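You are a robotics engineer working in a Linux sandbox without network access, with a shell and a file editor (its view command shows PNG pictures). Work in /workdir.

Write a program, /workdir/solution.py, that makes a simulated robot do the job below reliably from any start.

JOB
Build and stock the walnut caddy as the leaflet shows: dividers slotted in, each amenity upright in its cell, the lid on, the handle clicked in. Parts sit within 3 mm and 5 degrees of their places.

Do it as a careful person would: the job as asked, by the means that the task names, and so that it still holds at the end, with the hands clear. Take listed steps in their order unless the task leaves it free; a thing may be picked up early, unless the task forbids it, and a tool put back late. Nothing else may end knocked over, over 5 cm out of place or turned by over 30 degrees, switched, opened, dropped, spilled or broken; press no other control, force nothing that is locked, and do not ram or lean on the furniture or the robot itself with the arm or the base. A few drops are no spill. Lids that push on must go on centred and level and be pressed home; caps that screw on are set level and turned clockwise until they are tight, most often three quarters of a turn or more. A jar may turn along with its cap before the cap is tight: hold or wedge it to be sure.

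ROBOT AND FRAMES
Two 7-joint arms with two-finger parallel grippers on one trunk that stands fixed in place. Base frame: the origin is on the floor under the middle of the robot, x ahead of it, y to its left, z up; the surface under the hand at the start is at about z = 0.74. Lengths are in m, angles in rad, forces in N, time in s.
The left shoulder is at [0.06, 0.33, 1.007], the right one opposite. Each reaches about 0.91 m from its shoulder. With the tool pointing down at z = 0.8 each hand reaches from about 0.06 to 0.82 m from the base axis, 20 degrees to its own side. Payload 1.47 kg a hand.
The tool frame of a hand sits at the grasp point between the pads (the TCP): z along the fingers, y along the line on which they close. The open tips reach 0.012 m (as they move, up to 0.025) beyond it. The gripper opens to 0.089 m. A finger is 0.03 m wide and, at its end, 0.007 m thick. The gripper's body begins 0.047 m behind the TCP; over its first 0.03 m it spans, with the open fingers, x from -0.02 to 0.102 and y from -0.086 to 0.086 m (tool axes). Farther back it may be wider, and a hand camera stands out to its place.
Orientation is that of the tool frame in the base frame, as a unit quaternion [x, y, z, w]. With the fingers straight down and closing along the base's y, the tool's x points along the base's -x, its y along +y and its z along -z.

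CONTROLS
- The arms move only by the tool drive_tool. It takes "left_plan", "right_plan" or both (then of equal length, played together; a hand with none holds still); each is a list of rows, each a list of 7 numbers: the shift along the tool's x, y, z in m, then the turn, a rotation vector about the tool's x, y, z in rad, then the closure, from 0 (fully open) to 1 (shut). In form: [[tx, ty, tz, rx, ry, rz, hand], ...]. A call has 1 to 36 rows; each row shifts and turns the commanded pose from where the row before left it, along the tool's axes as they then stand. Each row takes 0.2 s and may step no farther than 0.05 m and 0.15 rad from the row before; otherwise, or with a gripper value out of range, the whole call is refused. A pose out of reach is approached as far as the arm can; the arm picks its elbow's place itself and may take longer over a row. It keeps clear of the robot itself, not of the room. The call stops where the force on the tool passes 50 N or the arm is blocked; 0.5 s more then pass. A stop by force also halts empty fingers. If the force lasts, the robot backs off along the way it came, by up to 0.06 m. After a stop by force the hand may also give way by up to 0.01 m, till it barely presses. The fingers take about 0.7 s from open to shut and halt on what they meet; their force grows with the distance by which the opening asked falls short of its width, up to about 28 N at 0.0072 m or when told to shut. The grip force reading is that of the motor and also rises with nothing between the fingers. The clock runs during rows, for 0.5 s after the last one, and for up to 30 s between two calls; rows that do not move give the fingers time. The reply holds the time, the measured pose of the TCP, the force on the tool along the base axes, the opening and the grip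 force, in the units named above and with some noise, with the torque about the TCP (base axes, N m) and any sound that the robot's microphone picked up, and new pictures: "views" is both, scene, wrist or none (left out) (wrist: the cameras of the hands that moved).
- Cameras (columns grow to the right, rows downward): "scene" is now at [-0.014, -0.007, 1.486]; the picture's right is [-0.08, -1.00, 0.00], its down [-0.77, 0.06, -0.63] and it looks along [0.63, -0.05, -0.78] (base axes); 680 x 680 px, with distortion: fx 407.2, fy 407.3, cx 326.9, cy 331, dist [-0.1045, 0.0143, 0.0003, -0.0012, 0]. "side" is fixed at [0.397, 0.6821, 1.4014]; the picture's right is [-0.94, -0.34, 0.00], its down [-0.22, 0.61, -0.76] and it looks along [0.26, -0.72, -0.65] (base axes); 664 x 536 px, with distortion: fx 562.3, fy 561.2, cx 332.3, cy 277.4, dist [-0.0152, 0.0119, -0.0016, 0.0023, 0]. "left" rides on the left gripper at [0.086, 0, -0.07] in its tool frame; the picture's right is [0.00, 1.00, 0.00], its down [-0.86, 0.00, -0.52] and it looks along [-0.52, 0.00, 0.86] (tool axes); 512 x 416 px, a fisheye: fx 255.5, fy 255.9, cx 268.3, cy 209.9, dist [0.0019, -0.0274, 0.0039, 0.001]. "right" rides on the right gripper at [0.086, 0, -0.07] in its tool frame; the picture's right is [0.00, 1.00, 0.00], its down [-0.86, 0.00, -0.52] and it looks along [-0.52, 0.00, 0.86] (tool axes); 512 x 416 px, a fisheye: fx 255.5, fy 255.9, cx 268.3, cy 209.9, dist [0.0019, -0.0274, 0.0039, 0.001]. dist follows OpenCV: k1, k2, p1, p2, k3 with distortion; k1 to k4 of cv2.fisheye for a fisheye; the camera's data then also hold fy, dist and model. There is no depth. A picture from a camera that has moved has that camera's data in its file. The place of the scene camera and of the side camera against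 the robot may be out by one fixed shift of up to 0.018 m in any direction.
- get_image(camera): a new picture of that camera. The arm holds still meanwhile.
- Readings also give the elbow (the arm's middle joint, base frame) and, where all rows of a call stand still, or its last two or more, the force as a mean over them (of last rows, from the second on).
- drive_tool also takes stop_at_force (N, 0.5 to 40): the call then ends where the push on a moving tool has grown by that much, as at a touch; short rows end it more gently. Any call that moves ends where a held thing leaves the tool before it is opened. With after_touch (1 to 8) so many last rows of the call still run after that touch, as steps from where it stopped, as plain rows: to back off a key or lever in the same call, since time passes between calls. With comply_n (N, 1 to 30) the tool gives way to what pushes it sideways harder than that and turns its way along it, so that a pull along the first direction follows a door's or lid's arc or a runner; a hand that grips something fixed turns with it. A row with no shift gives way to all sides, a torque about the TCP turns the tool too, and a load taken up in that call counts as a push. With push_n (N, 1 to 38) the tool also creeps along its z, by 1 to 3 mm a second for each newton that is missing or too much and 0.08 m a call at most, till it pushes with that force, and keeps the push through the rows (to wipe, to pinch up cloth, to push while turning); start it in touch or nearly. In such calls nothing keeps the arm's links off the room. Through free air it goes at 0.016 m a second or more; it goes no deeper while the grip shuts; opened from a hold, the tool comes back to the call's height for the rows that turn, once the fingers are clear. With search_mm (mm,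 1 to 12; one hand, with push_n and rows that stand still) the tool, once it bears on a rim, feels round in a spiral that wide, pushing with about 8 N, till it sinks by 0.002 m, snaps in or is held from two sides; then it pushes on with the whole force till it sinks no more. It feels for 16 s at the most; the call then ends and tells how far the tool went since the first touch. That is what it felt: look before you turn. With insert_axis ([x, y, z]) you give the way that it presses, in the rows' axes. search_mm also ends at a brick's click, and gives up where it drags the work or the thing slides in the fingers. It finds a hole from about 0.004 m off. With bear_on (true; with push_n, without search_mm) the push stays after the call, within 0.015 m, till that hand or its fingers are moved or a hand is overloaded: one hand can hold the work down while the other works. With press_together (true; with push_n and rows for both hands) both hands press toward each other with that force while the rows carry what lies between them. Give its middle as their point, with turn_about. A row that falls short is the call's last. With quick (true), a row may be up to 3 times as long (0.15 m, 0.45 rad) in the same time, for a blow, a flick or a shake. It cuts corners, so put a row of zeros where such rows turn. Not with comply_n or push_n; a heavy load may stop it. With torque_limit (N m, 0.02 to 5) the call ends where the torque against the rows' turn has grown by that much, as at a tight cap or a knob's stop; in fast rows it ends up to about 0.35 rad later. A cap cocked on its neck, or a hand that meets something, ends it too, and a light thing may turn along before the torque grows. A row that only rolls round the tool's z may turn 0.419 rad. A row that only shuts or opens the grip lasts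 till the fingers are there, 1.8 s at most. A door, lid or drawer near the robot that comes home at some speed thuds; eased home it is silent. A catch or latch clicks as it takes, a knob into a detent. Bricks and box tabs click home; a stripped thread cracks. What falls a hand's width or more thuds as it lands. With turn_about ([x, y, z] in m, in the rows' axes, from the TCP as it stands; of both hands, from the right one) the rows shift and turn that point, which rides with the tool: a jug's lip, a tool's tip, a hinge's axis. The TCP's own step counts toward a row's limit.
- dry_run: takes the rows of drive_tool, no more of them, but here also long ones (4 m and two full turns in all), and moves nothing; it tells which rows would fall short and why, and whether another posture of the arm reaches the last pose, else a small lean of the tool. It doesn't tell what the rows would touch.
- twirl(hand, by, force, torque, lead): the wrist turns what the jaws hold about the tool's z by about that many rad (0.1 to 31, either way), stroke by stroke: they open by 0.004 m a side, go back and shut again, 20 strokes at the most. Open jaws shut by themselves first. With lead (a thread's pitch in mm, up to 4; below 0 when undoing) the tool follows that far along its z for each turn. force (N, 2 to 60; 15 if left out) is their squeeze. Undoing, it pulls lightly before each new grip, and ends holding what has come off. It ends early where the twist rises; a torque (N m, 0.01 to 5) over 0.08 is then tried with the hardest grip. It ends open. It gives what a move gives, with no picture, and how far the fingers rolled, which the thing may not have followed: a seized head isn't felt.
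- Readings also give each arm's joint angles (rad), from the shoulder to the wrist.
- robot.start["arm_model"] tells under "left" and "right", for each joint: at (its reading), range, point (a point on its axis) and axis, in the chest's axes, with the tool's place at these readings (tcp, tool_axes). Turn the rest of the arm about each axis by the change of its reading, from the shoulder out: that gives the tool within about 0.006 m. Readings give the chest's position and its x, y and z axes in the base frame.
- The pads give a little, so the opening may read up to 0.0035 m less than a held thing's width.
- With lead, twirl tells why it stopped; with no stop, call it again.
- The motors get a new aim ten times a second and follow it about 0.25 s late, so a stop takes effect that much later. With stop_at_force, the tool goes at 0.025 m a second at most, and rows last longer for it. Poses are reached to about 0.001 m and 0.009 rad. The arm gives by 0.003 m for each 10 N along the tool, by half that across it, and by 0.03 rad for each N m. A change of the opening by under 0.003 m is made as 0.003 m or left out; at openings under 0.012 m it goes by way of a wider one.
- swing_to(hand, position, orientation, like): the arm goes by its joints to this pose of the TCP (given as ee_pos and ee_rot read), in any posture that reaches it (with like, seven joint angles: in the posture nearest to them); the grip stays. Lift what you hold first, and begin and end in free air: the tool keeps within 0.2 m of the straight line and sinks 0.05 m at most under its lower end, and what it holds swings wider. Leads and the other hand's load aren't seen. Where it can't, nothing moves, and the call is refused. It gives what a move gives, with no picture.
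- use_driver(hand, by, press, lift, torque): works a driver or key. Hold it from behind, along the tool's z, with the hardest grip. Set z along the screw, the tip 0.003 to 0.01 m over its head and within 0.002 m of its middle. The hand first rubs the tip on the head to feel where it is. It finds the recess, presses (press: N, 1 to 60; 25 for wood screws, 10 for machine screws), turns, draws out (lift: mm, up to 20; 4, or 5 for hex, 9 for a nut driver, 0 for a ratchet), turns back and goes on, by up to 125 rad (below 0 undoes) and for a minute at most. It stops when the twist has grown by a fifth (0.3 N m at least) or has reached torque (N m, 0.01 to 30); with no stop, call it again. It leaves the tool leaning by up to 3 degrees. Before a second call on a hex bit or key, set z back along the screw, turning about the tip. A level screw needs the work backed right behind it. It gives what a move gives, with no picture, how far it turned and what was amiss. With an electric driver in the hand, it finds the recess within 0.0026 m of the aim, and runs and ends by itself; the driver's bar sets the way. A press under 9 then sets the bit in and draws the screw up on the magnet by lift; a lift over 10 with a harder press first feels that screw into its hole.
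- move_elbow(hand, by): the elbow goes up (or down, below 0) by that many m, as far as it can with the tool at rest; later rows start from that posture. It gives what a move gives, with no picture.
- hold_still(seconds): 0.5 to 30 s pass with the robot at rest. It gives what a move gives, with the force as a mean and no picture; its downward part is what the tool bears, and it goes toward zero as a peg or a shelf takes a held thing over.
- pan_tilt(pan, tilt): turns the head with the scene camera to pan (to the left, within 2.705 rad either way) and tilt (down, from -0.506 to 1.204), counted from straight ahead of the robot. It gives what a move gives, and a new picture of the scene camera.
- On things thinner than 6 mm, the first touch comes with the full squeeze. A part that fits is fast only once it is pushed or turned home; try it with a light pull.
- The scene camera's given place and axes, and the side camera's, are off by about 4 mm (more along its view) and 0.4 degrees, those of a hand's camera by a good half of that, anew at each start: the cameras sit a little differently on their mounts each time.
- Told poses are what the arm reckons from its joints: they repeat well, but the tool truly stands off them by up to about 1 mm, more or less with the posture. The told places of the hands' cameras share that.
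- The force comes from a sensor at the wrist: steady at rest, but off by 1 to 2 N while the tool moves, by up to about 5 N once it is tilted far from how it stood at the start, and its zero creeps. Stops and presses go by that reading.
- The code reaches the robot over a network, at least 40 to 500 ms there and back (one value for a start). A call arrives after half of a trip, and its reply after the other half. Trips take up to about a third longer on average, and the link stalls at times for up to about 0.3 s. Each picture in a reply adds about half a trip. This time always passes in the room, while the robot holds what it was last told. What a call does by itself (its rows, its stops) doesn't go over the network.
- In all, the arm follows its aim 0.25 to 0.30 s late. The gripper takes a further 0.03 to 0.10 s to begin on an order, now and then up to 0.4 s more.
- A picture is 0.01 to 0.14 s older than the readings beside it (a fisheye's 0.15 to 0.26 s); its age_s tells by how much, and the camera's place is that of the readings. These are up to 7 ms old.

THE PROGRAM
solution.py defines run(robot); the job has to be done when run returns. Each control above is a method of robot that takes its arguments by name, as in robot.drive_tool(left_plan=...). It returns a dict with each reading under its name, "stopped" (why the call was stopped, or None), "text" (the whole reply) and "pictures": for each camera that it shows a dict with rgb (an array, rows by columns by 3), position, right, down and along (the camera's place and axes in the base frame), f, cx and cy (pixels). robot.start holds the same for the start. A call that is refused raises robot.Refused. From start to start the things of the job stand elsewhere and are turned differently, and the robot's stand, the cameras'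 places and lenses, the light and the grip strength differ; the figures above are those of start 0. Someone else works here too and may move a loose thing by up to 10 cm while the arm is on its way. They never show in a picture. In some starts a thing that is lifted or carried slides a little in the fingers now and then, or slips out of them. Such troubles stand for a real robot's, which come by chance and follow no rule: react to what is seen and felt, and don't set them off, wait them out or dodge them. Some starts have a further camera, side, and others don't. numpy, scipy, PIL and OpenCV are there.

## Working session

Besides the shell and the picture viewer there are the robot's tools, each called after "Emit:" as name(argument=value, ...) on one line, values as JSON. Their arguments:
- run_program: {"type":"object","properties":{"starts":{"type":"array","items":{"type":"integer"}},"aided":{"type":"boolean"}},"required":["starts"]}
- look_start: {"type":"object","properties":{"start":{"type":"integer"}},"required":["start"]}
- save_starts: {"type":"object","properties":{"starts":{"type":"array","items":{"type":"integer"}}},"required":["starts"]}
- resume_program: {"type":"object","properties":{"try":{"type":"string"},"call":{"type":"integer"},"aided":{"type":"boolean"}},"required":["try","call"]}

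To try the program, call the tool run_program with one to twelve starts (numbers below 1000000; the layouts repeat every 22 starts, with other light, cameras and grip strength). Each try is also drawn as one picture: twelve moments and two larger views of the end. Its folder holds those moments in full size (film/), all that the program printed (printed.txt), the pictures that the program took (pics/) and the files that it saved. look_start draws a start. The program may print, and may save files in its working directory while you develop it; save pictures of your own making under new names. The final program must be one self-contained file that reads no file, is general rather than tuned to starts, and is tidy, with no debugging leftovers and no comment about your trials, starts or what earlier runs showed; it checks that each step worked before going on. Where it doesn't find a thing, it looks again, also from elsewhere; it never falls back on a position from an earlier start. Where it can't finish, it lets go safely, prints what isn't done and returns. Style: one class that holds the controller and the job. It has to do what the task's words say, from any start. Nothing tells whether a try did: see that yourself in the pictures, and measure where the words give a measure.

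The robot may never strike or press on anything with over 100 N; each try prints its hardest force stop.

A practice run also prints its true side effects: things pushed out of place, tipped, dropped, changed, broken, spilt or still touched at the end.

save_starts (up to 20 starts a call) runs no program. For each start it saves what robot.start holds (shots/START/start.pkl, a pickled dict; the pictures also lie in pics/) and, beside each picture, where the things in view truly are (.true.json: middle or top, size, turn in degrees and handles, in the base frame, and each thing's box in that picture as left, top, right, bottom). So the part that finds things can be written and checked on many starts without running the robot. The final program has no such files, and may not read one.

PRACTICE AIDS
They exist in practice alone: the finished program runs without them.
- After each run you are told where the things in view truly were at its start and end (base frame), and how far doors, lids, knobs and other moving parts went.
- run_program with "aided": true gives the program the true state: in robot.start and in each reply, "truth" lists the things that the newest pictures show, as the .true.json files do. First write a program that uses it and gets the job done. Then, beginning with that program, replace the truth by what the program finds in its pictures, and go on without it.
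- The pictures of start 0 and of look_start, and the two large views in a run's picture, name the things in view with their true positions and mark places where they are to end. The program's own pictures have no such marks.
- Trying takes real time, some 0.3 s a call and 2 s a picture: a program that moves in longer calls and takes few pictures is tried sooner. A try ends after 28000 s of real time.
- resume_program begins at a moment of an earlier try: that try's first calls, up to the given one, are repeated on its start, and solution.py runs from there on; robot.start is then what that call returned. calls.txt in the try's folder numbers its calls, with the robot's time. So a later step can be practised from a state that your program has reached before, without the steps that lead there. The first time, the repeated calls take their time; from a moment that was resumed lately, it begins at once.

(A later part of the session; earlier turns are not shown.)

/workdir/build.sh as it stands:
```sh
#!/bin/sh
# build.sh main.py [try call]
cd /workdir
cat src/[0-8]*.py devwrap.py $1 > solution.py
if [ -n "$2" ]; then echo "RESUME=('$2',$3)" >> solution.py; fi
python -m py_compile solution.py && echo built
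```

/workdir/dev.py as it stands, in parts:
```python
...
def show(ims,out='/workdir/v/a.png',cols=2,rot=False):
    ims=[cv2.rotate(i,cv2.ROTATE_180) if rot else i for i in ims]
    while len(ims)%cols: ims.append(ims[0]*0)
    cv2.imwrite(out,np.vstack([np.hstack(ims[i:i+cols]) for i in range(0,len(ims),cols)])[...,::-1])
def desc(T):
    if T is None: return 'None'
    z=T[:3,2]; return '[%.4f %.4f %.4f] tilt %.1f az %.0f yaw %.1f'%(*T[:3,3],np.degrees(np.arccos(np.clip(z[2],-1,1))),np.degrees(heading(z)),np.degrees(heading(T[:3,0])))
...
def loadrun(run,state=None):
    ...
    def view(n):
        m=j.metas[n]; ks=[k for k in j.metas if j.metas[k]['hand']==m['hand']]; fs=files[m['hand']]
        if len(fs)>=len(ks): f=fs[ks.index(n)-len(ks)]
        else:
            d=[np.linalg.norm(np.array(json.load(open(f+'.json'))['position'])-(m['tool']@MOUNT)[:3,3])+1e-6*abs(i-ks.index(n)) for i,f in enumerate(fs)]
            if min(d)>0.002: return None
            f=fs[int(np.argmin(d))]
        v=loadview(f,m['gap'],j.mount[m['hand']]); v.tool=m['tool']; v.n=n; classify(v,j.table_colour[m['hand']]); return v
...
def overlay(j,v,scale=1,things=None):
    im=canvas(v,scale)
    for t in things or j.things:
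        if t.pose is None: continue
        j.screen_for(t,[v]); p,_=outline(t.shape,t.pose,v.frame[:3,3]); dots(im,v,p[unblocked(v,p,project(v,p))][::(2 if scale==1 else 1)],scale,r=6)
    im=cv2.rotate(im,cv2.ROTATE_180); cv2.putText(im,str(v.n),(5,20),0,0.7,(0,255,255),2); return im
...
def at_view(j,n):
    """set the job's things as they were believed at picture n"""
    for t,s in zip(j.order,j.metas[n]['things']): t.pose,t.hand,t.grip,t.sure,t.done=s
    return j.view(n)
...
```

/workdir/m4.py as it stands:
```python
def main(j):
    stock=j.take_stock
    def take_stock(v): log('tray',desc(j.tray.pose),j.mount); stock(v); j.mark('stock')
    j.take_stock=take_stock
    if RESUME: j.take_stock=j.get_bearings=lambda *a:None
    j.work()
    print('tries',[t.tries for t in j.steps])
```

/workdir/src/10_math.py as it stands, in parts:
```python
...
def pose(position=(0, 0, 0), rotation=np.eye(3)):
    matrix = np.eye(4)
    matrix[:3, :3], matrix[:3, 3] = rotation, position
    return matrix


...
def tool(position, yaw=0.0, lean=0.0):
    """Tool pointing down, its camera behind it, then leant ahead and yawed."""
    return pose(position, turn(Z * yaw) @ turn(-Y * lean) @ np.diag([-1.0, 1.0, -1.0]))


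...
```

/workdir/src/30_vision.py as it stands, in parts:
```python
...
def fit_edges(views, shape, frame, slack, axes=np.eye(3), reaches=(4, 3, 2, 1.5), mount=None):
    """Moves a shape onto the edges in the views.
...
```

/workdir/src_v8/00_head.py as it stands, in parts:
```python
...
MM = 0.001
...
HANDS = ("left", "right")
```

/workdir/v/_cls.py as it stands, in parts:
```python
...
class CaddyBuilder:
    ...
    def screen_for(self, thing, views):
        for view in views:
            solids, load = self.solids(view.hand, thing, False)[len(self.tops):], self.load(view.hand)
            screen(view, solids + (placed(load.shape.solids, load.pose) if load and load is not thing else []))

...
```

View /workdir/runs/028_start130/film.png

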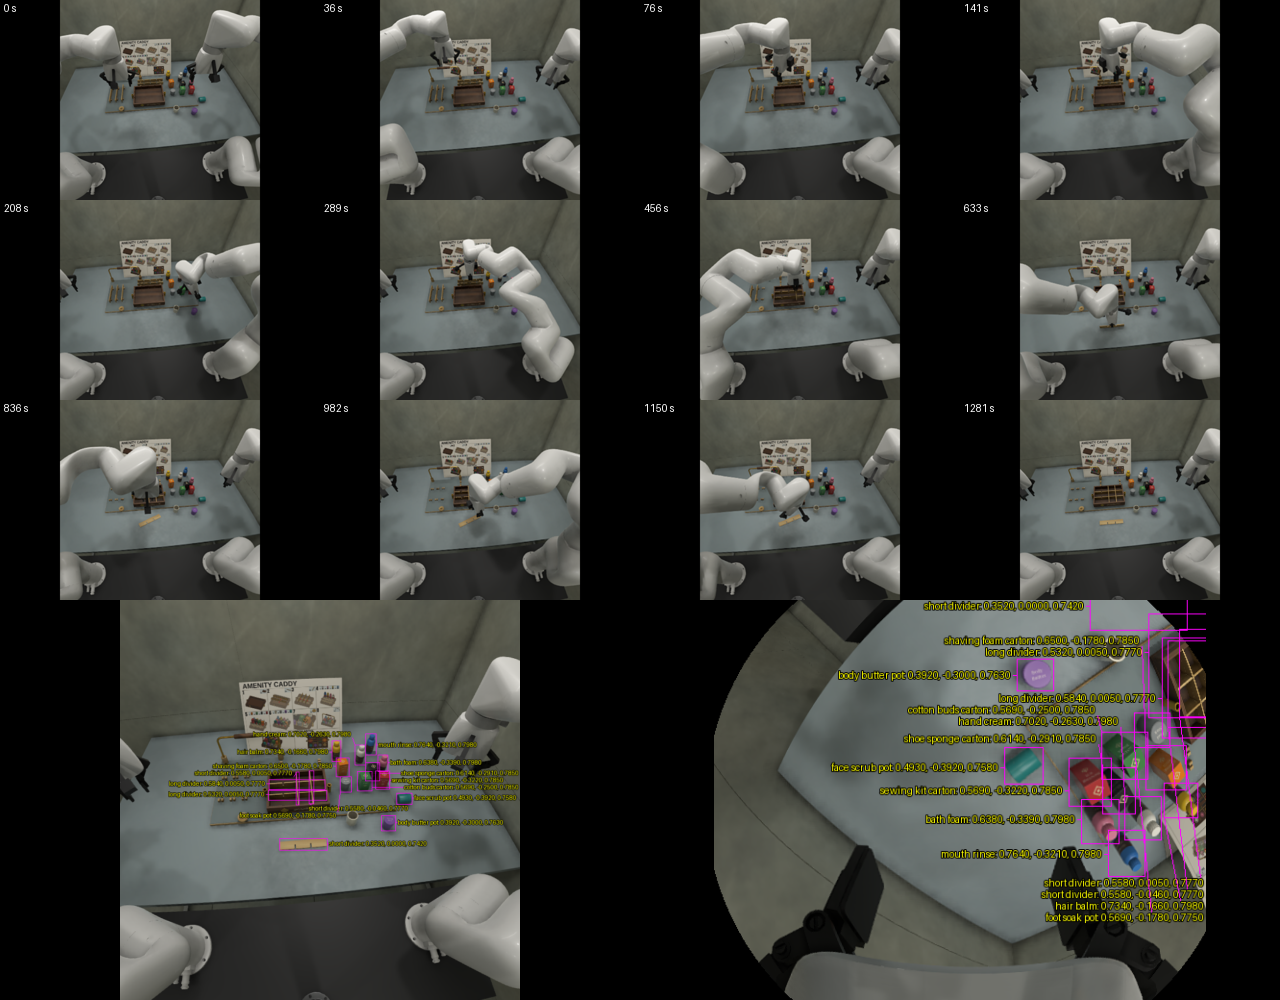

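View /workdir/runs/028_start141/film.png

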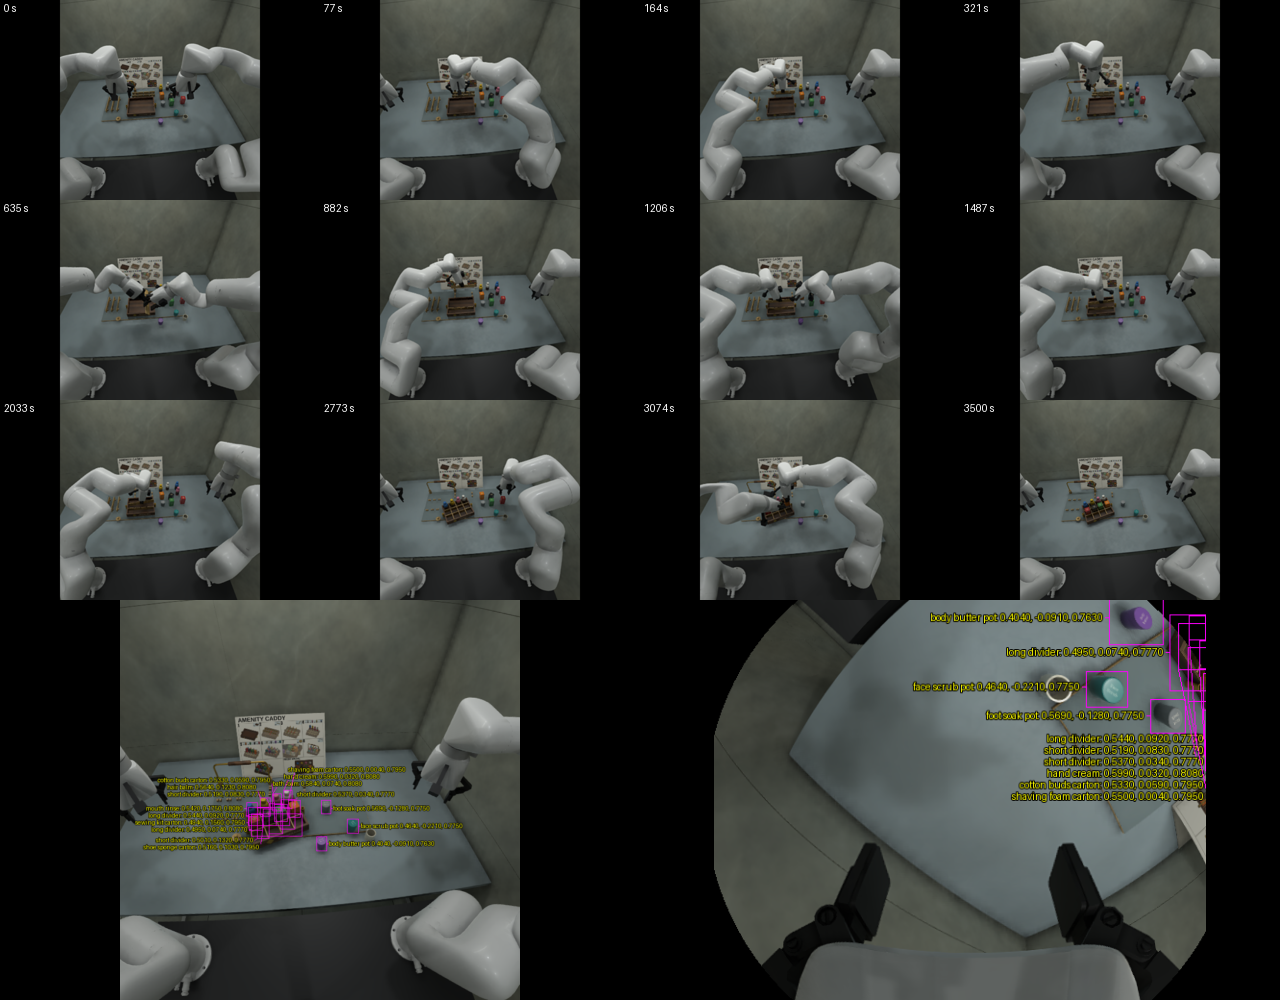

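```bash
cd /workdir && ./build.sh m4.py && cat th.sh lg.sh
```

```text
built
#!/bin/sh
# th.sh run from-regex [to-regex]: plans, finds and troubles
sed -n "/$2/,/${3:-== end}/p" runs/$1/log.txt | grep -E '^ plan|^ relay|DROP|NO PLAN|missing|REFUSED|out of reach|left the tool|passed|   find|blocked|^== mark [^d]|GAVE|FAILED|marks|grip|   in |thud'${X:+"|$X"} | sed -E 's/ az -?[0-9]+//; s/e\[[^]]*\]//; s/F \[.*gap/gap/; s/long divider/LD/; s/short divider/SD/; s/0\.([0-9]{3})[0-9]/.\1/g; s/([0-9]\.[0-9]{2})[0-9]+/\1/g; s/^ +//; s/ +/ /g; s/ (drive|hand out of reach, approached as far as the arm can)//' | cut -c1-${W:-130} | uniq | head -${N:-60}
#!/bin/sh
# compact log: lg.sh run [from-regex] [to-regex]
sed -n "/${2:-mark stock}/,/${3:-== end}/p" runs/$1/log.txt | grep -v '^   tray' | awk '!/^  #/ || /heard|left the tool|reach|blocked|passed/' | sed -E 's/stopped in row [0-9]+ \((left|right) hand\): the force on the tool changed[^|]*got/STOP/g; s/ az -?[0-9]+//; s/e\[[^]]*\]//' | cut -c1-${W:-150}
```

View /workdir/v/ends028.png

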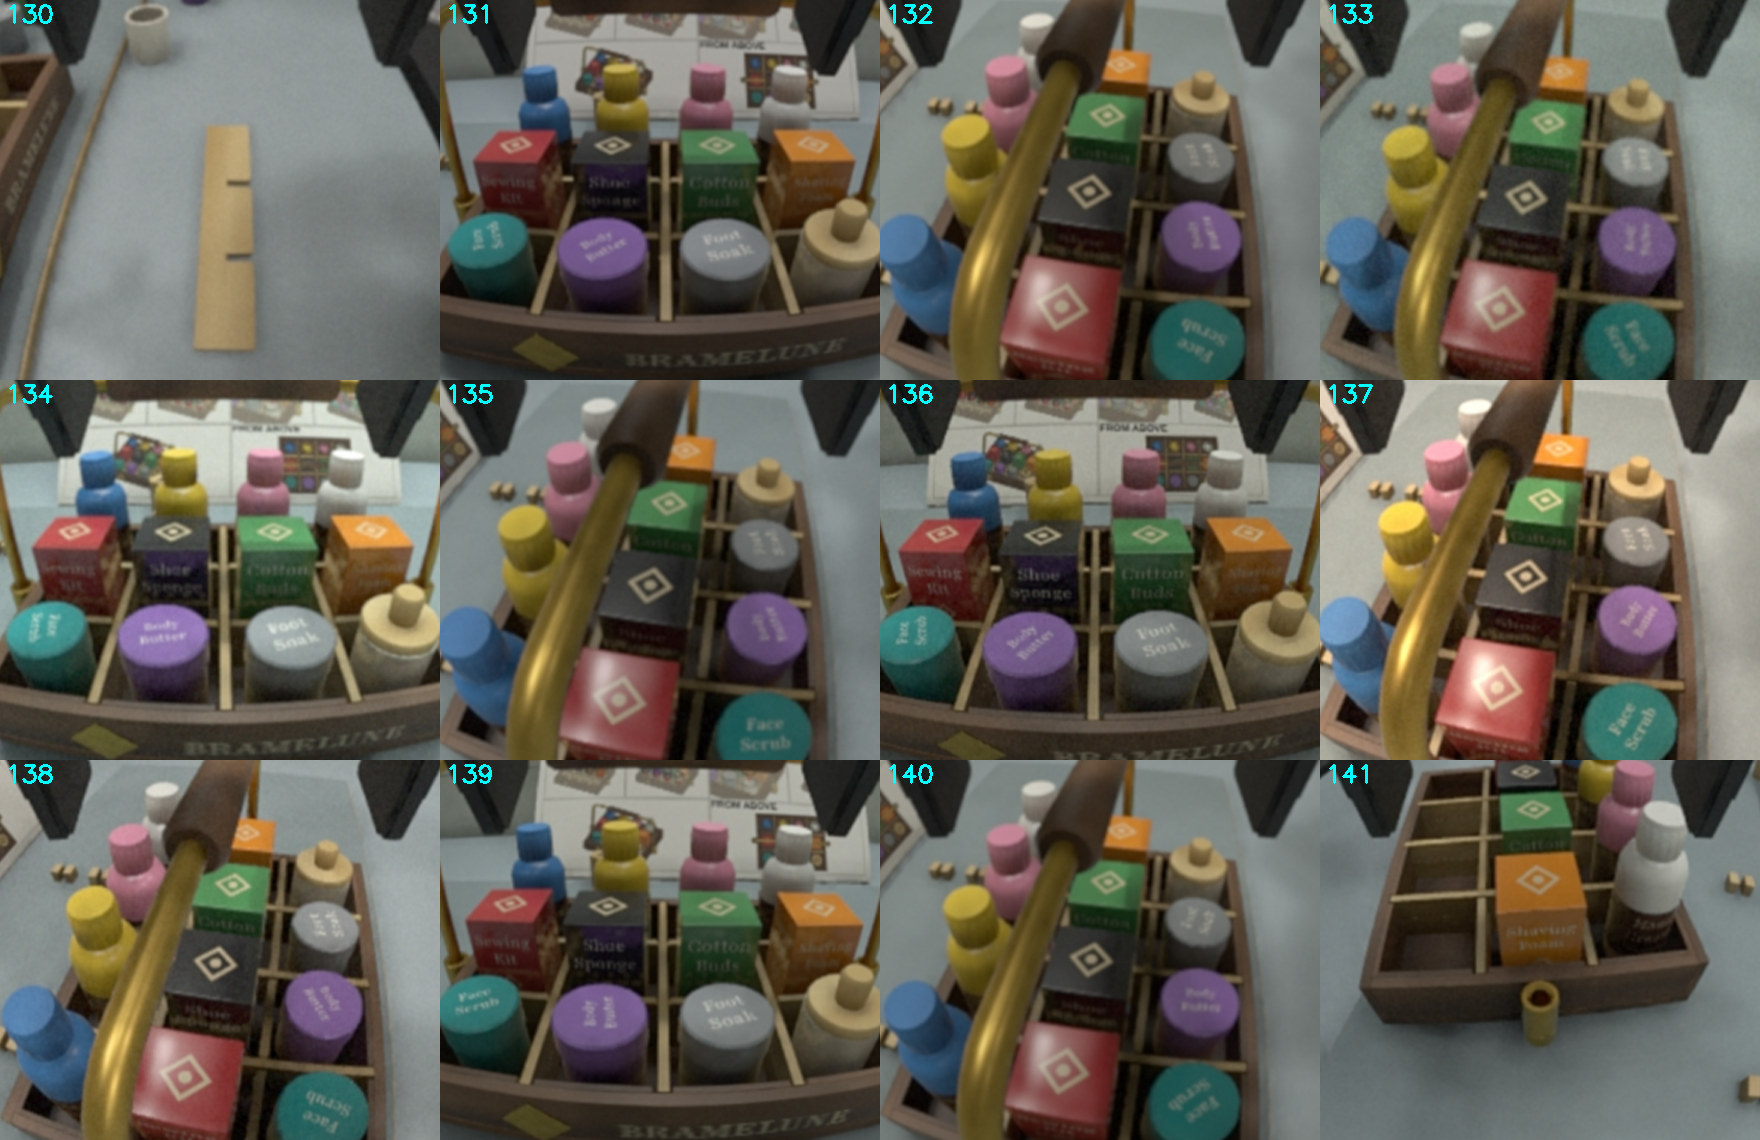

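Emit:
run_program(starts=[130,141,138], aided=true)

```text
start 130: the program ran to its end; ended at 1211 s after 499 calls; force stops 0; side effects: none; picture: runs/029_start130/film.png
truly, at the start (base frame, m): long divider middle [0.68, -0.015, 0.767], turned -90.0 degrees; long divider middle [0.718, -0.015, 0.767], turned -90.0 degrees; short divider middle [0.605, 0.295, 0.767], turned 0.0 degrees; short divider middle [0.605, 0.25, 0.767], turned 0.0 degrees; short divider middle [0.605, 0.205, 0.767], turned 0.0 degrees; mouth rinse middle [0.764, -0.321, 0.798], turned -56.0 degrees; hair balm middle [0.734, -0.166, 0.798], turned 85.0 degrees; bath foam middle [0.638, -0.339, 0.798], turned 54.0 degrees; hand cream middle [0.702, -0.263, 0.798], turned 13.0 degrees; sewing kit carton middle [0.569, -0.322, 0.785], turned -97.0 degrees; shoe sponge carton middle [0.624, -0.263, 0.785], turned -172.0 degrees; cotton buds carton middle [0.569, -0.25, 0.785], turned -87.0 degrees; shaving foam carton middle [0.65, -0.178, 0.785], turned -82.0 degrees; face scrub pot middle [0.493, -0.392, 0.758], turned 177.0 degrees; body butter pot middle [0.392, -0.3, 0.763], turned 71.0 degrees; foot soak pot middle [0.569, -0.178, 0.775], turned -90.0 degrees
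truly, at the end (base frame, m): long divider middle [0.532, 0.005, 0.777], turned -90.0 degrees; long divider middle [0.584, 0.005, 0.777], turned -90.0 degrees; short divider middle [0.558, 0.057, 0.777], turned 0.0 degrees; short divider middle [0.558, 0.005, 0.777], turned 0.0 degrees; short divider middle [0.559, -0.047, 0.777], turned 0.0 degrees; mouth rinse middle [0.61, 0.082, 0.808], turned -12.0 degrees; hair balm middle [0.612, 0.031, 0.808], turned 100.0 degrees; bath foam middle [0.611, -0.021, 0.808], turned 84.0 degrees; hand cream middle [0.61, -0.072, 0.808], turned 28.0 degrees; sewing kit carton middle [0.558, 0.083, 0.795], turned 0.0 degrees; shoe sponge carton middle [0.559, 0.031, 0.795], turned -90.0 degrees; cotton buds carton middle [0.559, -0.021, 0.795], turned -90.0 degrees; shaving foam carton middle [0.558, -0.073, 0.795], turned -90.0 degrees; face scrub pot middle [0.508, 0.082, 0.785], turned -114.0 degrees; body butter pot middle [0.508, 0.03, 0.785], turned 101.0 degrees; foot soak pot middle [0.506, -0.021, 0.785], turned -76.0 degrees
The caddy is built and stocked.
tries [1, 1, 1, 1, 1, 1, 1, 1, 1, 1, 1, 1, 1, 1, 3, 1, 1, 1, 1]

start 141: the program ran to its end; ended at 1455 s after 566 calls; force stops 0; side effects: none; picture: runs/029_start141/film.png
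truly, at the start (base frame, m): long divider middle [0.68, 0.035, 0.767], turned -90.0 degrees; long divider middle [0.718, 0.035, 0.767], turned -90.0 degrees; short divider middle [0.605, 0.345, 0.767], turned 0.0 degrees; short divider middle [0.605, 0.3, 0.767], turned 0.0 degrees; short divider middle [0.605, 0.255, 0.767], turned 0.0 degrees; mouth rinse middle [0.759, -0.287, 0.798], turned 115.0 degrees; hair balm middle [0.731, -0.128, 0.798], turned -95.0 degrees; bath foam middle [0.684, -0.279, 0.798], turned 9.0 degrees; hand cream middle [0.755, -0.196, 0.798], turned 0.0 degrees; sewing kit carton middle [0.585, -0.303, 0.785], turned 178.0 degrees; shoe sponge carton middle [0.631, -0.209, 0.785], turned -43.0 degrees; cotton buds carton middle [0.569, -0.2, 0.785], turned -87.0 degrees; shaving foam carton middle [0.65, -0.128, 0.785], turned -82.0 degrees; face scrub pot middle [0.464, -0.221, 0.775], turned 30.0 degrees; body butter pot middle [0.404, -0.091, 0.763], turned 111.0 degrees; foot soak pot middle [0.569, -0.128, 0.775], turned -90.0 degrees
truly, at the end (base frame, m): long divider middle [0.699, 0.022, 0.766], turned -90.0 degrees; long divider middle [0.716, 0.028, 0.774], turned -90.0 degrees; short divider middle [0.604, 0.345, 0.767], turned 0.0 degrees; short divider middle [0.604, 0.3, 0.767], turned 0.0 degrees; short divider middle [0.604, 0.255, 0.767], turned 0.0 degrees; mouth rinse middle [0.757, -0.287, 0.798], turned 115.0 degrees; hair balm middle [0.729, -0.128, 0.798], turned -95.0 degrees; bath foam middle [0.682, -0.279, 0.798], turned 9.0 degrees; hand cream middle [0.753, -0.196, 0.798], turned 0.0 degrees; sewing kit carton middle [0.583, -0.303, 0.785], turned 178.0 degrees; shoe sponge carton middle [0.629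, -0.209, 0.785], turned -43.0 degrees; cotton buds carton middle [0.567, -0.2, 0.785], turned -87.0 degrees; shaving foam carton middle [0.321, 0.051, 0.773], turned -30.0 degrees; face scrub pot middle [0.462, -0.221, 0.775], turned 30.0 degrees; body butter pot middle [0.404, -0.091, 0.763], turned 111.0 degrees; foot soak pot middle [0.567, -0.128, 0.775], turned -90.0 degrees
Stopped: the long divider won't go to its place
Not done: long divider, long divider, short divider, short divider, short divider, mouth rinse, hair balm, bath foam, hand cream, sewing kit, shoe sponge, cotton buds, shaving foam, cream jar, face scrub, body butter, foot soak, lid, handle
tries [12, 0, 0, 0, 0, 0, 0, 0, 0, 0, 0, 0, 0, 0, 0, 0, 0, 0, 0]

start 138: the program ran to its end; ended at 1000 s after 480 calls; force stops 0; side effects: none; picture: runs/029_start138/film.png
truly, at the start (base frame, m): long divider middle [0.68, -0.065, 0.767], turned -90.0 degrees; long divider middle [0.718, -0.065, 0.767], turned -90.0 degrees; short divider middle [0.605, 0.245, 0.767], turned 0.0 degrees; short divider middle [0.605, 0.2, 0.767], turned 0.0 degrees; short divider middle [0.605, 0.155, 0.767], turned 0.0 degrees; mouth rinse middle [0.761, -0.392, 0.798], turned 2.0 degrees; hair balm middle [0.708, -0.214, 0.798], turned 38.0 degrees; bath foam middle [0.665, -0.386, 0.798], turned -169.0 degrees; hand cream middle [0.83, -0.345, 0.756], turned -88.0 degrees; sewing kit carton middle [0.588, -0.382, 0.785], turned -85.0 degrees; shoe sponge carton middle [0.65, -0.3, 0.785], turned -92.0 degrees; cotton buds carton middle [0.569, -0.3, 0.785], turned -87.0 degrees; shaving foam carton middle [0.649, -0.212, 0.785], turned -20.0 degrees; face scrub pot middle [0.468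, -0.326, 0.775], turned -64.0 degrees; body butter pot middle [0.429, -0.228, 0.763], turned 105.0 degrees; foot soak pot middle [0.569, -0.228, 0.775], turned -90.0 degrees
truly, at the end (base frame, m): long divider middle [0.532, -0.045, 0.777], turned -90.0 degrees; long divider middle [0.584, -0.045, 0.777], turned -90.0 degrees; short divider middle [0.558, 0.007, 0.777], turned 0.0 degrees; short divider middle [0.559, -0.045, 0.777], turned 0.0 degrees; short divider middle [0.558, -0.097, 0.777], turned 0.0 degrees; mouth rinse middle [0.61, 0.033, 0.808], turned 31.0 degrees; hair balm middle [0.61, -0.02, 0.808], turned 52.0 degrees; bath foam middle [0.61, -0.072, 0.808], turned -139.0 degrees; hand cream middle [0.611, -0.123, 0.808], turned -127.0 degrees; sewing kit carton middle [0.557, 0.032, 0.795], turned 0.0 degrees; shoe sponge carton middle [0.559, -0.019, 0.795], turned -90.0 degrees; cotton buds carton middle [0.558, -0.071, 0.795], turned -90.0 degrees; shaving foam carton middle [0.558, -0.122, 0.795], turned 0.0 degrees; face scrub pot middle [0.507, 0.033, 0.785], turned -19.0 degrees; body butter pot middle [0.506, -0.019, 0.785], turned 121.0 degrees; foot soak pot middle [0.507, -0.071, 0.785], turned -76.0 degrees
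The caddy is built and stocked.
tries [1, 2, 1, 1, 1, 1, 1, 1, 2, 1, 1, 1, 1, 2, 1, 1, 1, 1, 1]
```

```bash
cd /workdir && cp final_028.py solution.py; N=110 X="track|   load|slot|tipping" ./th.sh 029_start141 "mark stock"; grep -n "calibrate\|^tray" runs/029_start141/log.txt | cut -c1-250
```

```text
== mark stock call 55 t94 cpu 169
find SD 3 [.605 .256 .749] tilt 0.1 yaw -0.0 1.19
find SD 3 [.604 .346 .748] tilt 0.1 yaw 0.0 1.2
find cream jar 3 [.422 -.286 .733] tilt 0.1 yaw 0.0 1.14
marks 3.70 None
plan LD home l (sl0 w2.0 r15.8)>(sl0 w2.1 r12.7) c0.1 g22
track LD [.680 .035 .752] tilt 0.1 yaw 89.9 1.13 moved [ 0.2 0.3 -0. ]
grip .004 26.1 [0.5 0.1 0.9] [-.017 -.508 .553]
load right 1 shift [-1.3 -0.2 4.2] turn [0.2 0.4 0.5] [1.02 1.03]
slot 0 1 [-0.4 -2. 33.2]
slot 0 -1 [ 0.5 2.9 33.9]
slot 1 1 [-1.1 -0. 27.6]
slot -1 -1 [ 1.4 1.2 32.7]
slot 1 -1 [-1. 1.5 31.7]
slot -1 1 [ 2.3 0.5 27.2]
in [0. 0. 0.] [ 0.5 -0.1 2.9]
find LD 3 [.680 .032 .759] tilt 4.7 yaw 90.2 1.22
marks 2.15 2.04
plan LD home r (sl11 w2.0 r16.3)>(sl15 w2.2 r8.8) c0.6 g22
track LD [.680 .032 .759] tilt 4.6 yaw 90.5 1.08 moved [-0.2 -0.4 -0. ]
grip .004 25.5 [1.1 0.5 0.2] [-.094 .267 .399]
load left 2 shift [ 0.9 -0.3 0.3] turn [-0.4 0.1 0. ] [1.23 1.23]
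slot 0 1 [-0.5 0.7 33.4]
slot 0 -1 [ 0.2 -1.1 38.1]
tipping 0 0.25
tipping 1 0.22
tipping 2 0.23
tipping -1 0.22
tipping -2 0.18
slot 1 1 [ 1.6 2.1 24.7]
tipping 0 -0.11
slot -1 -1 [-0.6 0.8 23.5]
tipping 0 0.0
slot 1 -1 [ 0.3 1.4 23.7]
tipping 0 0.01
slot -1 1 [-0.3 1.5 23.5]
load left 2 shift [-0.2 0.2 -0.8] turn [-0.3 8.3 0.1] [0.58 1.26]
slot 0 1 [-0.3 1.2 33.1]
slot 0 -1 [-0.2 -1.7 36.1]
tipping 0 0.24
tipping 1 0.24
tipping 2 0.25
tipping -1 0.35
tipping -2 0.3
slot 1 1 [ 0.2 2. 25.7]
slot -1 -1 [-1.7 -0.8 33.3]
tipping 0 -0.09
slot 1 -1 [ 0.5 -2.3 25. ]
tipping 0 0.12
slot -1 1 [-0.2 -0.4 24.1]
load left 2 shift [ 3.6 -1.8 -1.2] turn [-0.2 6.7 0.2] [1.22 1.22]
slot 0 1 [-1.7 5.6 34.8]
slot 0 -1 [ 0.3 -2.2 38.2]
slot 1 1 [ 1.5 -0.8 39.3]
slot -1 -1 [-0. -1. 37.7]
slot 1 -1 [ 1.1 -1.6 32.8]
slot -1 1 [-1.4 1.4 38.4]
in [0. 0. 0.] [ 0.7 0.8 15.8]
in [1. 0. 0.] [ 1.3 -0.1 14. ]
in [-1. 0. 0.] [-1.3 -0.1 12.4]
in [0.5 0.9 0. ] [ 0.2 0.9 12.1]
in [-0.5 -0.9 0. ] [ 0.4 -0.6 0.5]
find LD 3 [.682 .027 .760] tilt 4.5 yaw -88.7 1.27
marks 1.41 1.51
plan LD home l (sl5 w5.2 r14.1)>(sl0 w5.2 r12.7) c0.7 g22
track LD [.682 .027 .760] tilt 4.5 yaw -88.7 1.12 moved [ 0.5 0.1 -0. ]
grip .004 26.0 [-0.6 -0.1 -0.3] [-.302 -.405 -.136]
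load right 1 shift [0.6 0.5 4.2] turn [-0.2 -0.8 0.7] [0.99 0.99]
slot 0 1 [ 0.5 1.7 36.7]
slot 0 -1 [ 0.3 -2. 29.6]
slot 1 1 [ 0.7 2.2 37.4]
tipping 0 -0.02
slot -1 -1 [-0.3 -0.6 17.7]
in [0. 0. 0.] [ 0.1 -0.2 7.2]
in [1. 0. 0.] [ 0.2 -0.7 2.8]
find LD 3 [.684 .027 .763] tilt 4.4 yaw -88.2 0.73
find LD 3 [.681 .027 .765] tilt 89.4 yaw 92.2 1.09
marks 11.41 .3503226
plan shaving foam aside r (sl0 w1.8 r15.2)>(sl0 w1.5 r30.0) c0.1 g22
track shaving foam [.650 -.128 .742] tilt 0.2 yaw 8.2 1.23 moved [-0.3 -0.4 -0. ]
marks 4.65 None
grip .035 8.7 [ 0.1 0.2 -0.1] [.326 .157 .738]
load right 1 shift [-1.3 -0.4 1.2] turn [ 0.1 0.2 -0.1] [1.14 1.13]
in [0. 0. 0.] [1. 0.8 0. ]
track shaving foam [.321 .050 .730] tilt 0.1 yaw -30.0 1.05 moved [ 0.7 -0.5 -0. ]
marks 1.77 None
plan hair balm aside r (sl10 w0.9 r30.0)>(sl10 w0.9 r30.0) c0.4 g22
track hair balm [.732 -.128 .743] tilt 0.1 yaw 0.0 1.12 moved [ 1.2 -1. -0. ]
grip .028 28.2 [ 0.1 0.5 -0.1] [ .010 .879 -.252]
find hair balm 3 [.732 -.127 .746] tilt 0.3 yaw 0.0 1.05
plan LD aside r (sl0 w5.1 r-1.0)>(sl0 w5.8 r3.0) c2.6 g22
track LD [.682 .024 .766] tilt 90.0 yaw 92.7 1.0 moved [ 0.5 -2.6 0.2]
grip .034 28.1 [ 2. 0.5 -0.4] [ 1.78 .125 -2.97]
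find LD 3 [.684 .016 .763] tilt 0.1 yaw -90.0 0.7
find LD 3 [.682 .027 .766] tilt 89.4 yaw 89.9 1.1
marks 11.51 .3413925
plan LD relay r (sl1 w5.2 r-1.0)>(sl45 w3.5 r30.0) c2.6 g22
track LD [.682 .028 .766] tilt 89.7 yaw 89.9 0.99 moved [0.5 0.7 0.2]
grip .033 28.4 [ 7.3 1.4 -1.1] [ 4.70 -1.32 -1.26]
relay l (sl51 w3.7 r23.0)>(sl28 w1.9 r5.7) c3.4 g22
load left 1 shift [-5.2 0. 11.6] turn [0. 2.5 0.1] [0.26 0.53]
in [0. 0. 0.] [ 1.2 -0.8 2.8]
find LD 3 [.686 .019 .766] tilt 88.5 yaw 90.9 1.07
marks 8.68 .3056188
plan LD relay l (sl2 w5.1 r-0.3)>(sl45 w3.5 r30.0) c2.1 g22
track LD [.685 .019 .766] tilt 89.3 yaw 90.8 1.14 moved [-0.1 -0.4 0.2]
grip 0.03 28.3 [ 3.3 -0.4 -0.3] [ 1.40 .334 -2.70]
in [0. 0. 0.] [-0.5 -0.3 11.9]
in [1. 0. 0.] [ 1.7 -0.2 12.3]
in [-1. 0. 0.] [-1.4 0.1 12.5]
25:calibrate left 11 0.9275653923541247
35:calibrate right 11 0.8665797479356802
37:tray [0.5575 0.0555 0.7429] tilt 0.0 az -157 yaw 0.2 {'left': array([-0.0012,  0.0011, -0.0034, -0.003 ,  0.0053, -0.0023]), 'right': array([ 0.0019, -0.0061, -0.002 , -0.0027,  0.0009, -0.0031])}
```

```bash
cd /workdir && sed -n 1,40p runs/029_start141/log.txt | cut -c1-170; grep -h "^tray" runs/02[3-9]*/log.txt | sed -E "s/tilt.*yaw/yaw/; s/array|[(){}']//g; s/ +/ /g" | cut -c1-190 | head -45
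```

```text
  #1 t1 swing l [0.3995, 0.4209, 1.03]  F [-0.2, 0.0, 0.2] T [0.0, -0.03, -0.01] gap 0.0888 0.0   
  #2 t3 swing r [0.4269, -0.4273, 1.0295]  F [0.1, 0.3, -0.3] T [-0.05, 0.02, 0.01] gap 0.0888 0.1   
  #3 t5 drive r [0.4002, -0.4197, 1.0302] e[0.2 0.3 0.2|-2 1 2] F [-0.2, 0.5, 0.1] T [-0.07, -0.02, 0.0] gap 0.0888 0.0   
  #5 t8 swing r [0.5994, -0.3569, 1.03]  F [-0.1, 0.4, -0.2] T [-0.06, -0.03, 0.01] gap 0.0888 0.1   
  #6 t10 drive r [0.6602, -0.36, 1.0297] e[0.2 0.0 -0.3|-1 -4 -3] F [0.0, 0.2, 0.2] T [-0.03, 0.0, 0.0] gap 0.0888 0.0   
  #8 t13 drive r [0.62, -0.12, 1.03] e[0.0 0.0 0.0|-2 -2 3] F [0.3, 0.1, -0.1] T [-0.02, 0.04, 0.01] gap 0.0888 0.1   
  #10 t16 swing r [0.3797, -0.0798, 1.03]  F [-0.3, 0.2, 0.3] T [-0.04, -0.05, 0.0] gap 0.0888 0.2   
  #11 t18 drive r [0.38, -0.0798, 1.0301] e[0.0 0.2 0.1|2 0 -2] F [-0.1, 0.3, 0.1] T [-0.04, -0.03, 0.01] gap 0.0888 0.0   
  #13 t21 swing r [0.401, -0.419, 1.0298]  F [-0.2, 0.4, -0.1] T [-0.07, -0.03, 0.01] gap 0.0888 0.1   
  #14 t22 drive l [0.3998, 0.4199, 1.0299] e[-0.2 -0.1 -0.1|-2 -5 -0] F [0.0, 0.0, 0.4] T [0.0, -0.01, -0.01] gap 0.0888 0.1   
  #16 t25 swing l [0.5991, 0.3571, 1.0307]  F [0.0, 0.4, 0.1] T [-0.06, 0.0, -0.01] gap 0.0888 0.0   
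  #17 t27 drive l [0.6598, 0.3598, 1.0295] e[-0.2 -0.2 -0.5|2 0 -1] F [-0.1, 0.2, 0.1] T [-0.02, -0.01, -0.01] gap 0.0888 0.1   
  #19 t30 drive l [0.6201, 0.1198, 1.0297] e[0.1 -0.2 -0.3|2 0 6] F [0.1, 0.0, 0.3] T [0.0, 0.03, -0.01] gap 0.0888 0.1   
  #21 t33 swing l [0.3794, 0.0801, 1.0301]  F [0.2, 0.3, 0.0] T [-0.03, 0.03, -0.02] gap 0.0888 0.1   
  #22 t35 drive l [0.3798, 0.0799, 1.0303] e[-0.2 -0.1 0.3|4 -4 2] F [0.2, 0.1, 0.0] T [-0.02, 0.03, -0.01] gap 0.0888 0.0   
  #24 t39 drive l [0.5331, 0.0546, 0.9315] e[-0.4 0.5 -0.5|2 2 3] F [0.2, 1.5, 0.6] T [-0.22, 0.08, -0.1] gap 0.0888 0.0   
  #26 t41 drive l [0.5268, 0.0584, 1.03] e[0.4 0.1 0.0|-1 -2 0] F [0.3, 1.6, 0.3] T [-0.22, 0.07, -0.11] gap 0.0888 0.1   
  #27 t44 swing l [0.537, 0.0764, 1.0303]  F [0.0, 0.2, 0.1] T [-0.04, 0.0, -0.01] gap 0.0888 0.0   
  #28 t46 drive l [0.5791, 0.0537, 0.922] e[0.1 -0.2 0.0|2 -0 -3] F [-0.1, 0.2, -0.1] T [-0.04, -0.01, -0.01] gap 0.0888 0.0   
  #30 t50 drive l [0.5682, 0.0716, 0.8929] e[0.0 -0.2 0.9|3 2 -3] F [0.1, 0.2, 0.3] T [-0.03, 0.02, -0.01] gap 0.0888 0.1   
  #32 t53 drive l [0.5528, 0.1021, 0.9426] e[-0.2 -0.2 0.6|3 -3 -1] F [0.6, 0.0, 0.1] T [0.01, 0.08, -0.03] gap 0.0888 0.1   
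  #34 t56 drive l [0.5435, 0.0667, 0.9223] e[0.5 0.7 0.3|-1 -4 4] F [-0.2, 0.0, 0.2] T [-0.01, -0.03, -0.01] gap 0.0888 0.0   
  #36 t59 drive l [0.5391, 0.0532, 0.8922] e[0.1 0.3 0.2|0 0 -4] F [0.2, 0.4, 0.2] T [-0.06, 0.03, 0.0] gap 0.0888 0.1   
  #38 t62 drive l [0.5488, 0.0365, 0.9225] e[-0.3 -0.1 0.5|-2 -1 -2] F [0.0, 0.2, 0.0] T [-0.03, 0.02, -0.01] gap 0.0888 0.2   
calibrate left 11 0.9275653923541247
  #40 t65 drive l [0.5227, 0.0527, 1.0307] e[-0.2 0.4 0.7|-2 -1 -2] F [-0.1, 0.2, -0.1] T [-0.03, -0.01, -0.01] gap 0.0888 0.0   
  #41 t70 swing l [0.3999, 0.4196, 1.0296]  F [-0.1, 0.2, 0.1] T [-0.03, -0.02, 0.0] gap 0.0888 0.1   
  #42 t76 drive r [0.5327, 0.0507, 0.9322] e[-0.0 -0.2 0.3|1 1 0] F [0.2, 0.3, 0.1] T [-0.04, 0.02, -0.01] gap 0.0888 0.0   
  #44 t78 drive r [0.5778, 0.0575, 0.9216] e[0.2 -0.5 -0.3|-2 2 0] F [0.1, 0.2, 0.0] T [-0.03, 0.01, 0.0] gap 0.0888 0.1   
  #46 t82 drive r [0.57, 0.038, 0.8927] e[0.4 -0.7 0.8|-2 1 1] F [0.0, 0.3, -0.1] T [-0.05, 0.0, 0.0] gap 0.0888 0.0   
  #48 t84 drive r [0.5595, 0.0057, 0.9423] e[0.2 -0.5 0.4|-0 -0 -0] F [0.2, 0.1, 0.2] T [-0.03, 0.03, 0.01] gap 0.0888 0.0   
  #50 t88 drive r [0.5442, 0.0397, 0.923] e[0.3 -0.8 1.1|1 -2 -3] F [0.4, -0.2, 0.0] T [0.03, 0.04, -0.01] gap 0.0888 0.0   
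  #52 t91 drive r [0.5385, 0.0521, 0.892] e[0.5 -0.8 0.1|0 0 2] F [0.2, 0.2, 0.0] T [-0.03, 0.03, 0.0] gap 0.0888 0.0   
  #54 t94 drive r [0.546, 0.0693, 0.9224] e[0.5 -1.2 0.5|3 -4 3] F [0.0, 0.3, 0.0] T [-0.06, -0.01, -0.01] gap 0.0888 0.1   
calibrate right 11 0.8665797479356802
leaflet [ 0.2518 -0.0073 -0.012 ] [0.8093 0.0491 0.7309] tilt 0.0 az -131 yaw 0.0 0.35131744040150564
tray [0.5575 0.0555 0.7429] tilt 0.0 az -157 yaw 0.2 {'left': array([-0.0012,  0.0011, -0.0034, -0.003 ,  0.0053, -0.0023]), 'right': array([ 0.0019, -0.0061, -0.002 , -0
   find long divider 22 [0.7166 0.0354 0.7534] tilt 0.1 az -121 yaw 90.2 1.06
   find long divider 22 [0.6800 0.0348 0.7525] tilt 0.1 az -101 yaw 90.0 1.05
   find long divider 22 [0.6800 0.0348 0.7525] tilt 0.1 az -101 yaw 90.0 1.05
tray [0.5579 0.0547 0.7516] yaw 0.0 left: [-0.0023, 0.002 , -0.0005, -0.0017, -0.0058, 0.0034], right: [ 0.002 , 0.001 , -0.0026, -0.0017, 0.0027, -0.0013]
tray [0.6075 0.1055 0.7522] yaw 0.0 left: [-0.0035, -0.0009, -0.006 , -0.0047, -0.0016, -0.0007], right: [ 0.0005, 0.0019, -0.0009, -0.0064, -0.0011, 0.0039]
tray [0.5569 0.0538 0.7503] yaw 0.1 left: [-0.0032, -0.0014, 0.0012, -0.0024, 0.0054, -0.0006], right: [ 0.0028, -0.001 , 0.0033, -0.0017, -0.0039, 0.0001]
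tray [0.5579 0.0553 0.7510] yaw 0.0 left: [-0.0009, 0.0003, -0.0006, -0.0037, 0.0022, 0.0002], right: [-0.0009, 0.0022, 0.0023, -0.0012, -0.0023, -0.0014]
tray [0.5585 0.0047 0.7525] yaw -0.0 left: [-0.0025, -0.0006, -0.0014, -0.0036, 0.0033, 0.0008], right: [-0.0004, -0.0004, 0.0002, -0.0064, 0.0025, 0.0027]
tray [0.5576 0.1057 0.7522] yaw 0.1 left: [-0.0024, 0.0003, -0.0002, 0.0012, -0.0003, 0.0009], right: [-0.0008, -0.0005, -0.0036, -0.0017, 0.0005, -0.0016]
tray [0.5575 0.0550 0.7513] yaw 0.0 left: [-0.0022, 0. , 0.003 , -0.0042, -0.0052, -0.0006], right: [-0.0021, -0.0005, 0.0009, -0.0009, 0.0017, 0.001 ]
tray [0.5588 0.0543 0.7528] yaw -0.0 left: [-0.0022, 0.0011, -0.0018, -0.0032, 0.0017, 0.0014], right: [ 0.0012, 0.0006, -0.0033, 0.0006, 0.0027, 0.0015]
tray [0.5586 -0.0452 0.7523] yaw 0.0 left: [-0.0032, 0.0017, -0.0037, 0.0011, -0.0001, -0.0013], right: [ 0.0007, 0.0014, -0.0034, 0.0014, 0.0016, -0.0012]
tray [0.5575 0.1061 0.7513] yaw 0.0 left: [-0.001 , 0.0006, -0.004 , -0.008 , 0.0004, -0.0005], right: [ 0.0025, -0.001 , -0.0014, -0.0041, 0.0008, 0.0042]
tray [0.5578 0.0053 0.7517] yaw 0.0 left: [-0.0044, 0.0006, -0.0033, 0.0026, -0.0012, -0.0037], right: [ 0.0002, 0.0011, -0.0055, 0.0021, -0.0004, -0.0036]
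tray [0.5588 0.0549 0.7519] yaw -0.0 left: [-0.001 , 0.0001, -0.0017, 0.0009, -0.0023, -0.0006], right: [ 0.0025, -0.0007, 0.0019, -0.0024, -0.0002, -0.0013]
tray [0.5585 0.0546 0.7509] yaw 0.0 left: [-0.0014, -0.0016, -0.0032, -0.0023, 0.0034, 0.0022], right: [ 0.0001, 0.0007, -0.0028, 0.0043, 0.0018, 0.0047]
tray [0.5580 -0.0444 0.7510] yaw 0.1 left: [-0.0003, -0.0011, -0.0015, -0.0024, 0.0003, 0.0001], right: [-0.0022, -0.0006, 0.0024, -0.0032, 0.0057, -0.002 ]
tray [0.5581 0.1062 0.7532] yaw 0.1 left: [ 0.0013, -0.0009, 0.0003, -0.0074, 0.003 , 0.0016], right: [-0.0021, -0.0009, -0.0004, -0.0036, -0.0004, 0.0002]
tray [0.5581 0.1556 0.7518] yaw -0.0 left: [-0.0009, 0.0018, -0.0007, -0.0003, 0.0011, 0.0012], right: [ 0.0033, -0.0005, 0.0014, -0.0038, 0.0051, -0.0008]
tray [0.5587 0.0539 0.7509] yaw -0.1 left: [-0.0016, -0.0002, -0.0006, -0.0034, 0.0028, 0.0012], right: [ 0.0007, -0.001 , -0.0018, -0.0021, -0.002 , 0.005 ]
tray [0.5584 -0.0444 0.7513] yaw 0.1 left: [-0.0014, 0.0011, -0.0006, -0.0049, -0.0041, 0.0007], right: [-0.0005, -0.001 , -0.0001, 0.0001, -0.0006, -0.0002]
tray [0.5578 0.0548 0.7517] yaw 0.0 left: [-0.0025, -0.0008, -0.0032, -0.0055, 0.0023, -0.0009], right: [ 0.0009, 0.0014, 0.0012, -0.0067, -0.0002, -0.0058]
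tray [0.6077 0.1558 0.7518] yaw 0.1 left: [ 0.0002, -0.0009, 0.0003, 0.0003, -0.0003, 0.0065], right: [ 0.0012, -0.0009, -0.0002, -0.0004, -0.0027, -0. ]
tray [0.5574 0.0546 0.7513] yaw -0.1 left: [-0.0004, -0.0011, -0.0021, -0.0073, 0.0019, 0.0001], right: [-0.0011, 0.0004, -0.0059, -0.0022, 0.0013, -0.0009]
tray [0.5580 0.0550 0.7520] yaw 0.0 left: [ 0.0003, -0.0011, -0.0049, -0.0035, 0.0023, -0.0017], right: [ 0.001 , -0.0003, -0.0034, -0.0011, 0.0038, 0.0009]
tray [0.5580 0.1062 0.7520] yaw -0.1 left: [-0.0033, 0.0011, 0.0034, -0.0017, 0.0019, -0.0031], right: [ 0.0015, 0.0001, -0.0016, 0.002 , 0.0002, 0.0068]
tray [0.5577 0.0054 0.7522] yaw 0.1 left: [ 0.0001, 0.0006, -0.0036, -0.0078, 0.0016, 0.0017], right: [ 0.0036, -0.0019, -0.0031, 0.0007, 0.0016, -0.0011]
tray [0.5579 -0.0447 0.7519] yaw 0.1 left: [-0.0029, 0. , 0.0042, -0.0015, 0.0003, 0.0018], right: [ 0.0021, 0.0022, 0.0003, -0.0024, 0.0008, 0.0018]
tray [0.5575 0.0555 0.7429] yaw 0.2 left: [-0.0012, 0.0011, -0.0034, -0.003 , 0.0053, -0.0023], right: [ 0.0019, -0.0061, -0.002 , -0.0027, 0.0009, -0.0031]
```

```bash
cd /workdir && cat > t.py <<'EOF'
from dev import *
j=loadrun('029_start141')
ns=[n for n in j.metas if n<=55]
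V={h:[j.view(n) for n in ns if j.metas[n]['hand']==h] for h in HANDS}
at_view(j,ns[-1])
for h in HANDS:
    vs=V[h]
    for v in vs: v.frame=v.told
    j.tray.pose=pose((0.558,0.055,0.752))
    j.screen_for(j.tray,vs)
    f,s,m=fit_edges(vs,j.tray.shape,j.tray.pose,[0.01,0.01,2*MM,1e-5,1e-5,0.05],reaches=(9,7,6,5,4,3,2,1.5,1.5),mount=np.zeros(6))
    print(h,desc(f),s,m)
    j.tray.pose=f
    for v in vs:
        g,s,_=fit_edges([v],j.tray.shape,f,[3*MM,3*MM,5*MM,1e-5,1e-5,0.02],reaches=(6,4,3,2,1.5)); print('  ',v.n,v.tool[:3,3],desc(g),round(s,2))
show([overlay(j,v,1.3,[j.tray]) for v in V['right'][4:10]],cols=3)
EOF
python t.py; cat runs/029_start141/pics/000_right.json | head -c 700
```

```text
left [0.5579 0.0549 0.7519] tilt 0.0 az 71 yaw -0.1 0.9275653923541247 [-0.0012  0.0011 -0.0034 -0.003   0.0053 -0.0023]
   15 [0.3998 0.4199 1.0299] [0.5581 0.0546 0.7511] tilt 0.0 az 67 yaw -0.2 0.83
   18 [0.6598 0.3598 1.0295] [0.5582 0.0546 0.7508] tilt 0.0 az 72 yaw -0.0 0.84
   20 [0.6201 0.1198 1.0297] [0.5579 0.0546 0.7514] tilt 0.0 az 72 yaw -0.0 0.9
   23 [0.3798 0.0799 1.0303] [0.5572 0.0545 0.7524] tilt 0.0 az 84 yaw -0.1 0.85
   25 [0.5331 0.0546 0.9315] [0.5580 0.0548 0.7519] tilt 0.0 az 52 yaw -0.0 0.88
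   29 [0.5791 0.0537 0.922 ] [0.5578 0.0550 0.7518] tilt 0.0 az 62 yaw -0.1 0.91
   31 [0.5682 0.0716 0.8929] [0.5578 0.0549 0.7522] tilt 0.0 az 82 yaw -0.1 0.92
   33 [0.5528 0.1021 0.9426] [0.5579 0.0550 0.7519] tilt 0.0 az 62 yaw -0.1 0.92
   35 [0.5435 0.0667 0.9223] [0.5578 0.0549 0.7520] tilt 0.0 az 92 yaw -0.1 0.9
   37 [0.5391 0.0532 0.8922] [0.5580 0.0548 0.7520] tilt 0.0 az 72 yaw -0.1 0.89
   39 [0.5488 0.0365 0.9225] [0.5580 0.0548 0.7518] tilt 0.0 az 68 yaw -0.1 0.89
right [0.5575 0.0555 0.7429] tilt 0.0 az -135 yaw 0.2 0.8661451542807475 [ 0.0019 -0.0061 -0.002  -0.0026  0.0009 -0.0031]
   4 [ 0.4002 -0.4197  1.0302] [0.5577 0.0555 0.7432] tilt 0.0 az -135 yaw 0.3 0.65
   7 [ 0.6602 -0.36    1.0297] [0.5572 0.0553 0.7423] tilt 0.0 az -135 yaw 0.2 0.71
   9 [ 0.62 -0.12  1.03] [0.5580 0.0553 0.7426] tilt 0.0 az -122 yaw 0.3 0.91
   12 [ 0.38   -0.0798  1.0301] [0.5571 0.0554 0.7435] tilt 0.0 az -144 yaw 0.2 0.8
   43 [0.5327 0.0507 0.9322] [0.5535 0.0553 0.7436] tilt 0.0 az -122 yaw 0.2 0.63
   45 [0.5778 0.0575 0.9216] [0.5584 0.0554 0.7428] tilt 0.0 az -128 yaw 0.2 0.91
   47 [0.57   0.038  0.8927] [0.5581 0.0549 0.7427] tilt 0.0 az -135 yaw 0.2 0.91
   49 [0.5595 0.0057 0.9423] [0.5578 0.0573 0.7430] tilt 0.0 az -139 yaw 0.2 0.92
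   51 [0.5442 0.0397 0.923 ] [0.5573 0.0551 0.7425] tilt 0.0 az -141 yaw 0.2 0.9
   53 [0.5385 0.0521 0.892 ] [0.5572 0.0554 0.7427] tilt 0.0 az -143 yaw 0.2 0.89
   55 [0.546  0.0693 0.9224] [0.5575 0.0559 0.7427] tilt 0.0 az -133 yaw 0.2 0.92
{"position": [0.3283, -0.2092, 1.1114], "right": [0.0008, 1.0, -0.0003], "down": [0.8553, -0.0006, 0.5181], "along": [0.5181, -0.0007, -0.8553], "f": 255.5, "cx": 268.3, "cy": 209.9, "fy": 255.9, "dist": [0.0019, -0.0274, 0.0039, 0.001], "model": "fisheye", "age_s": 0.189}
```

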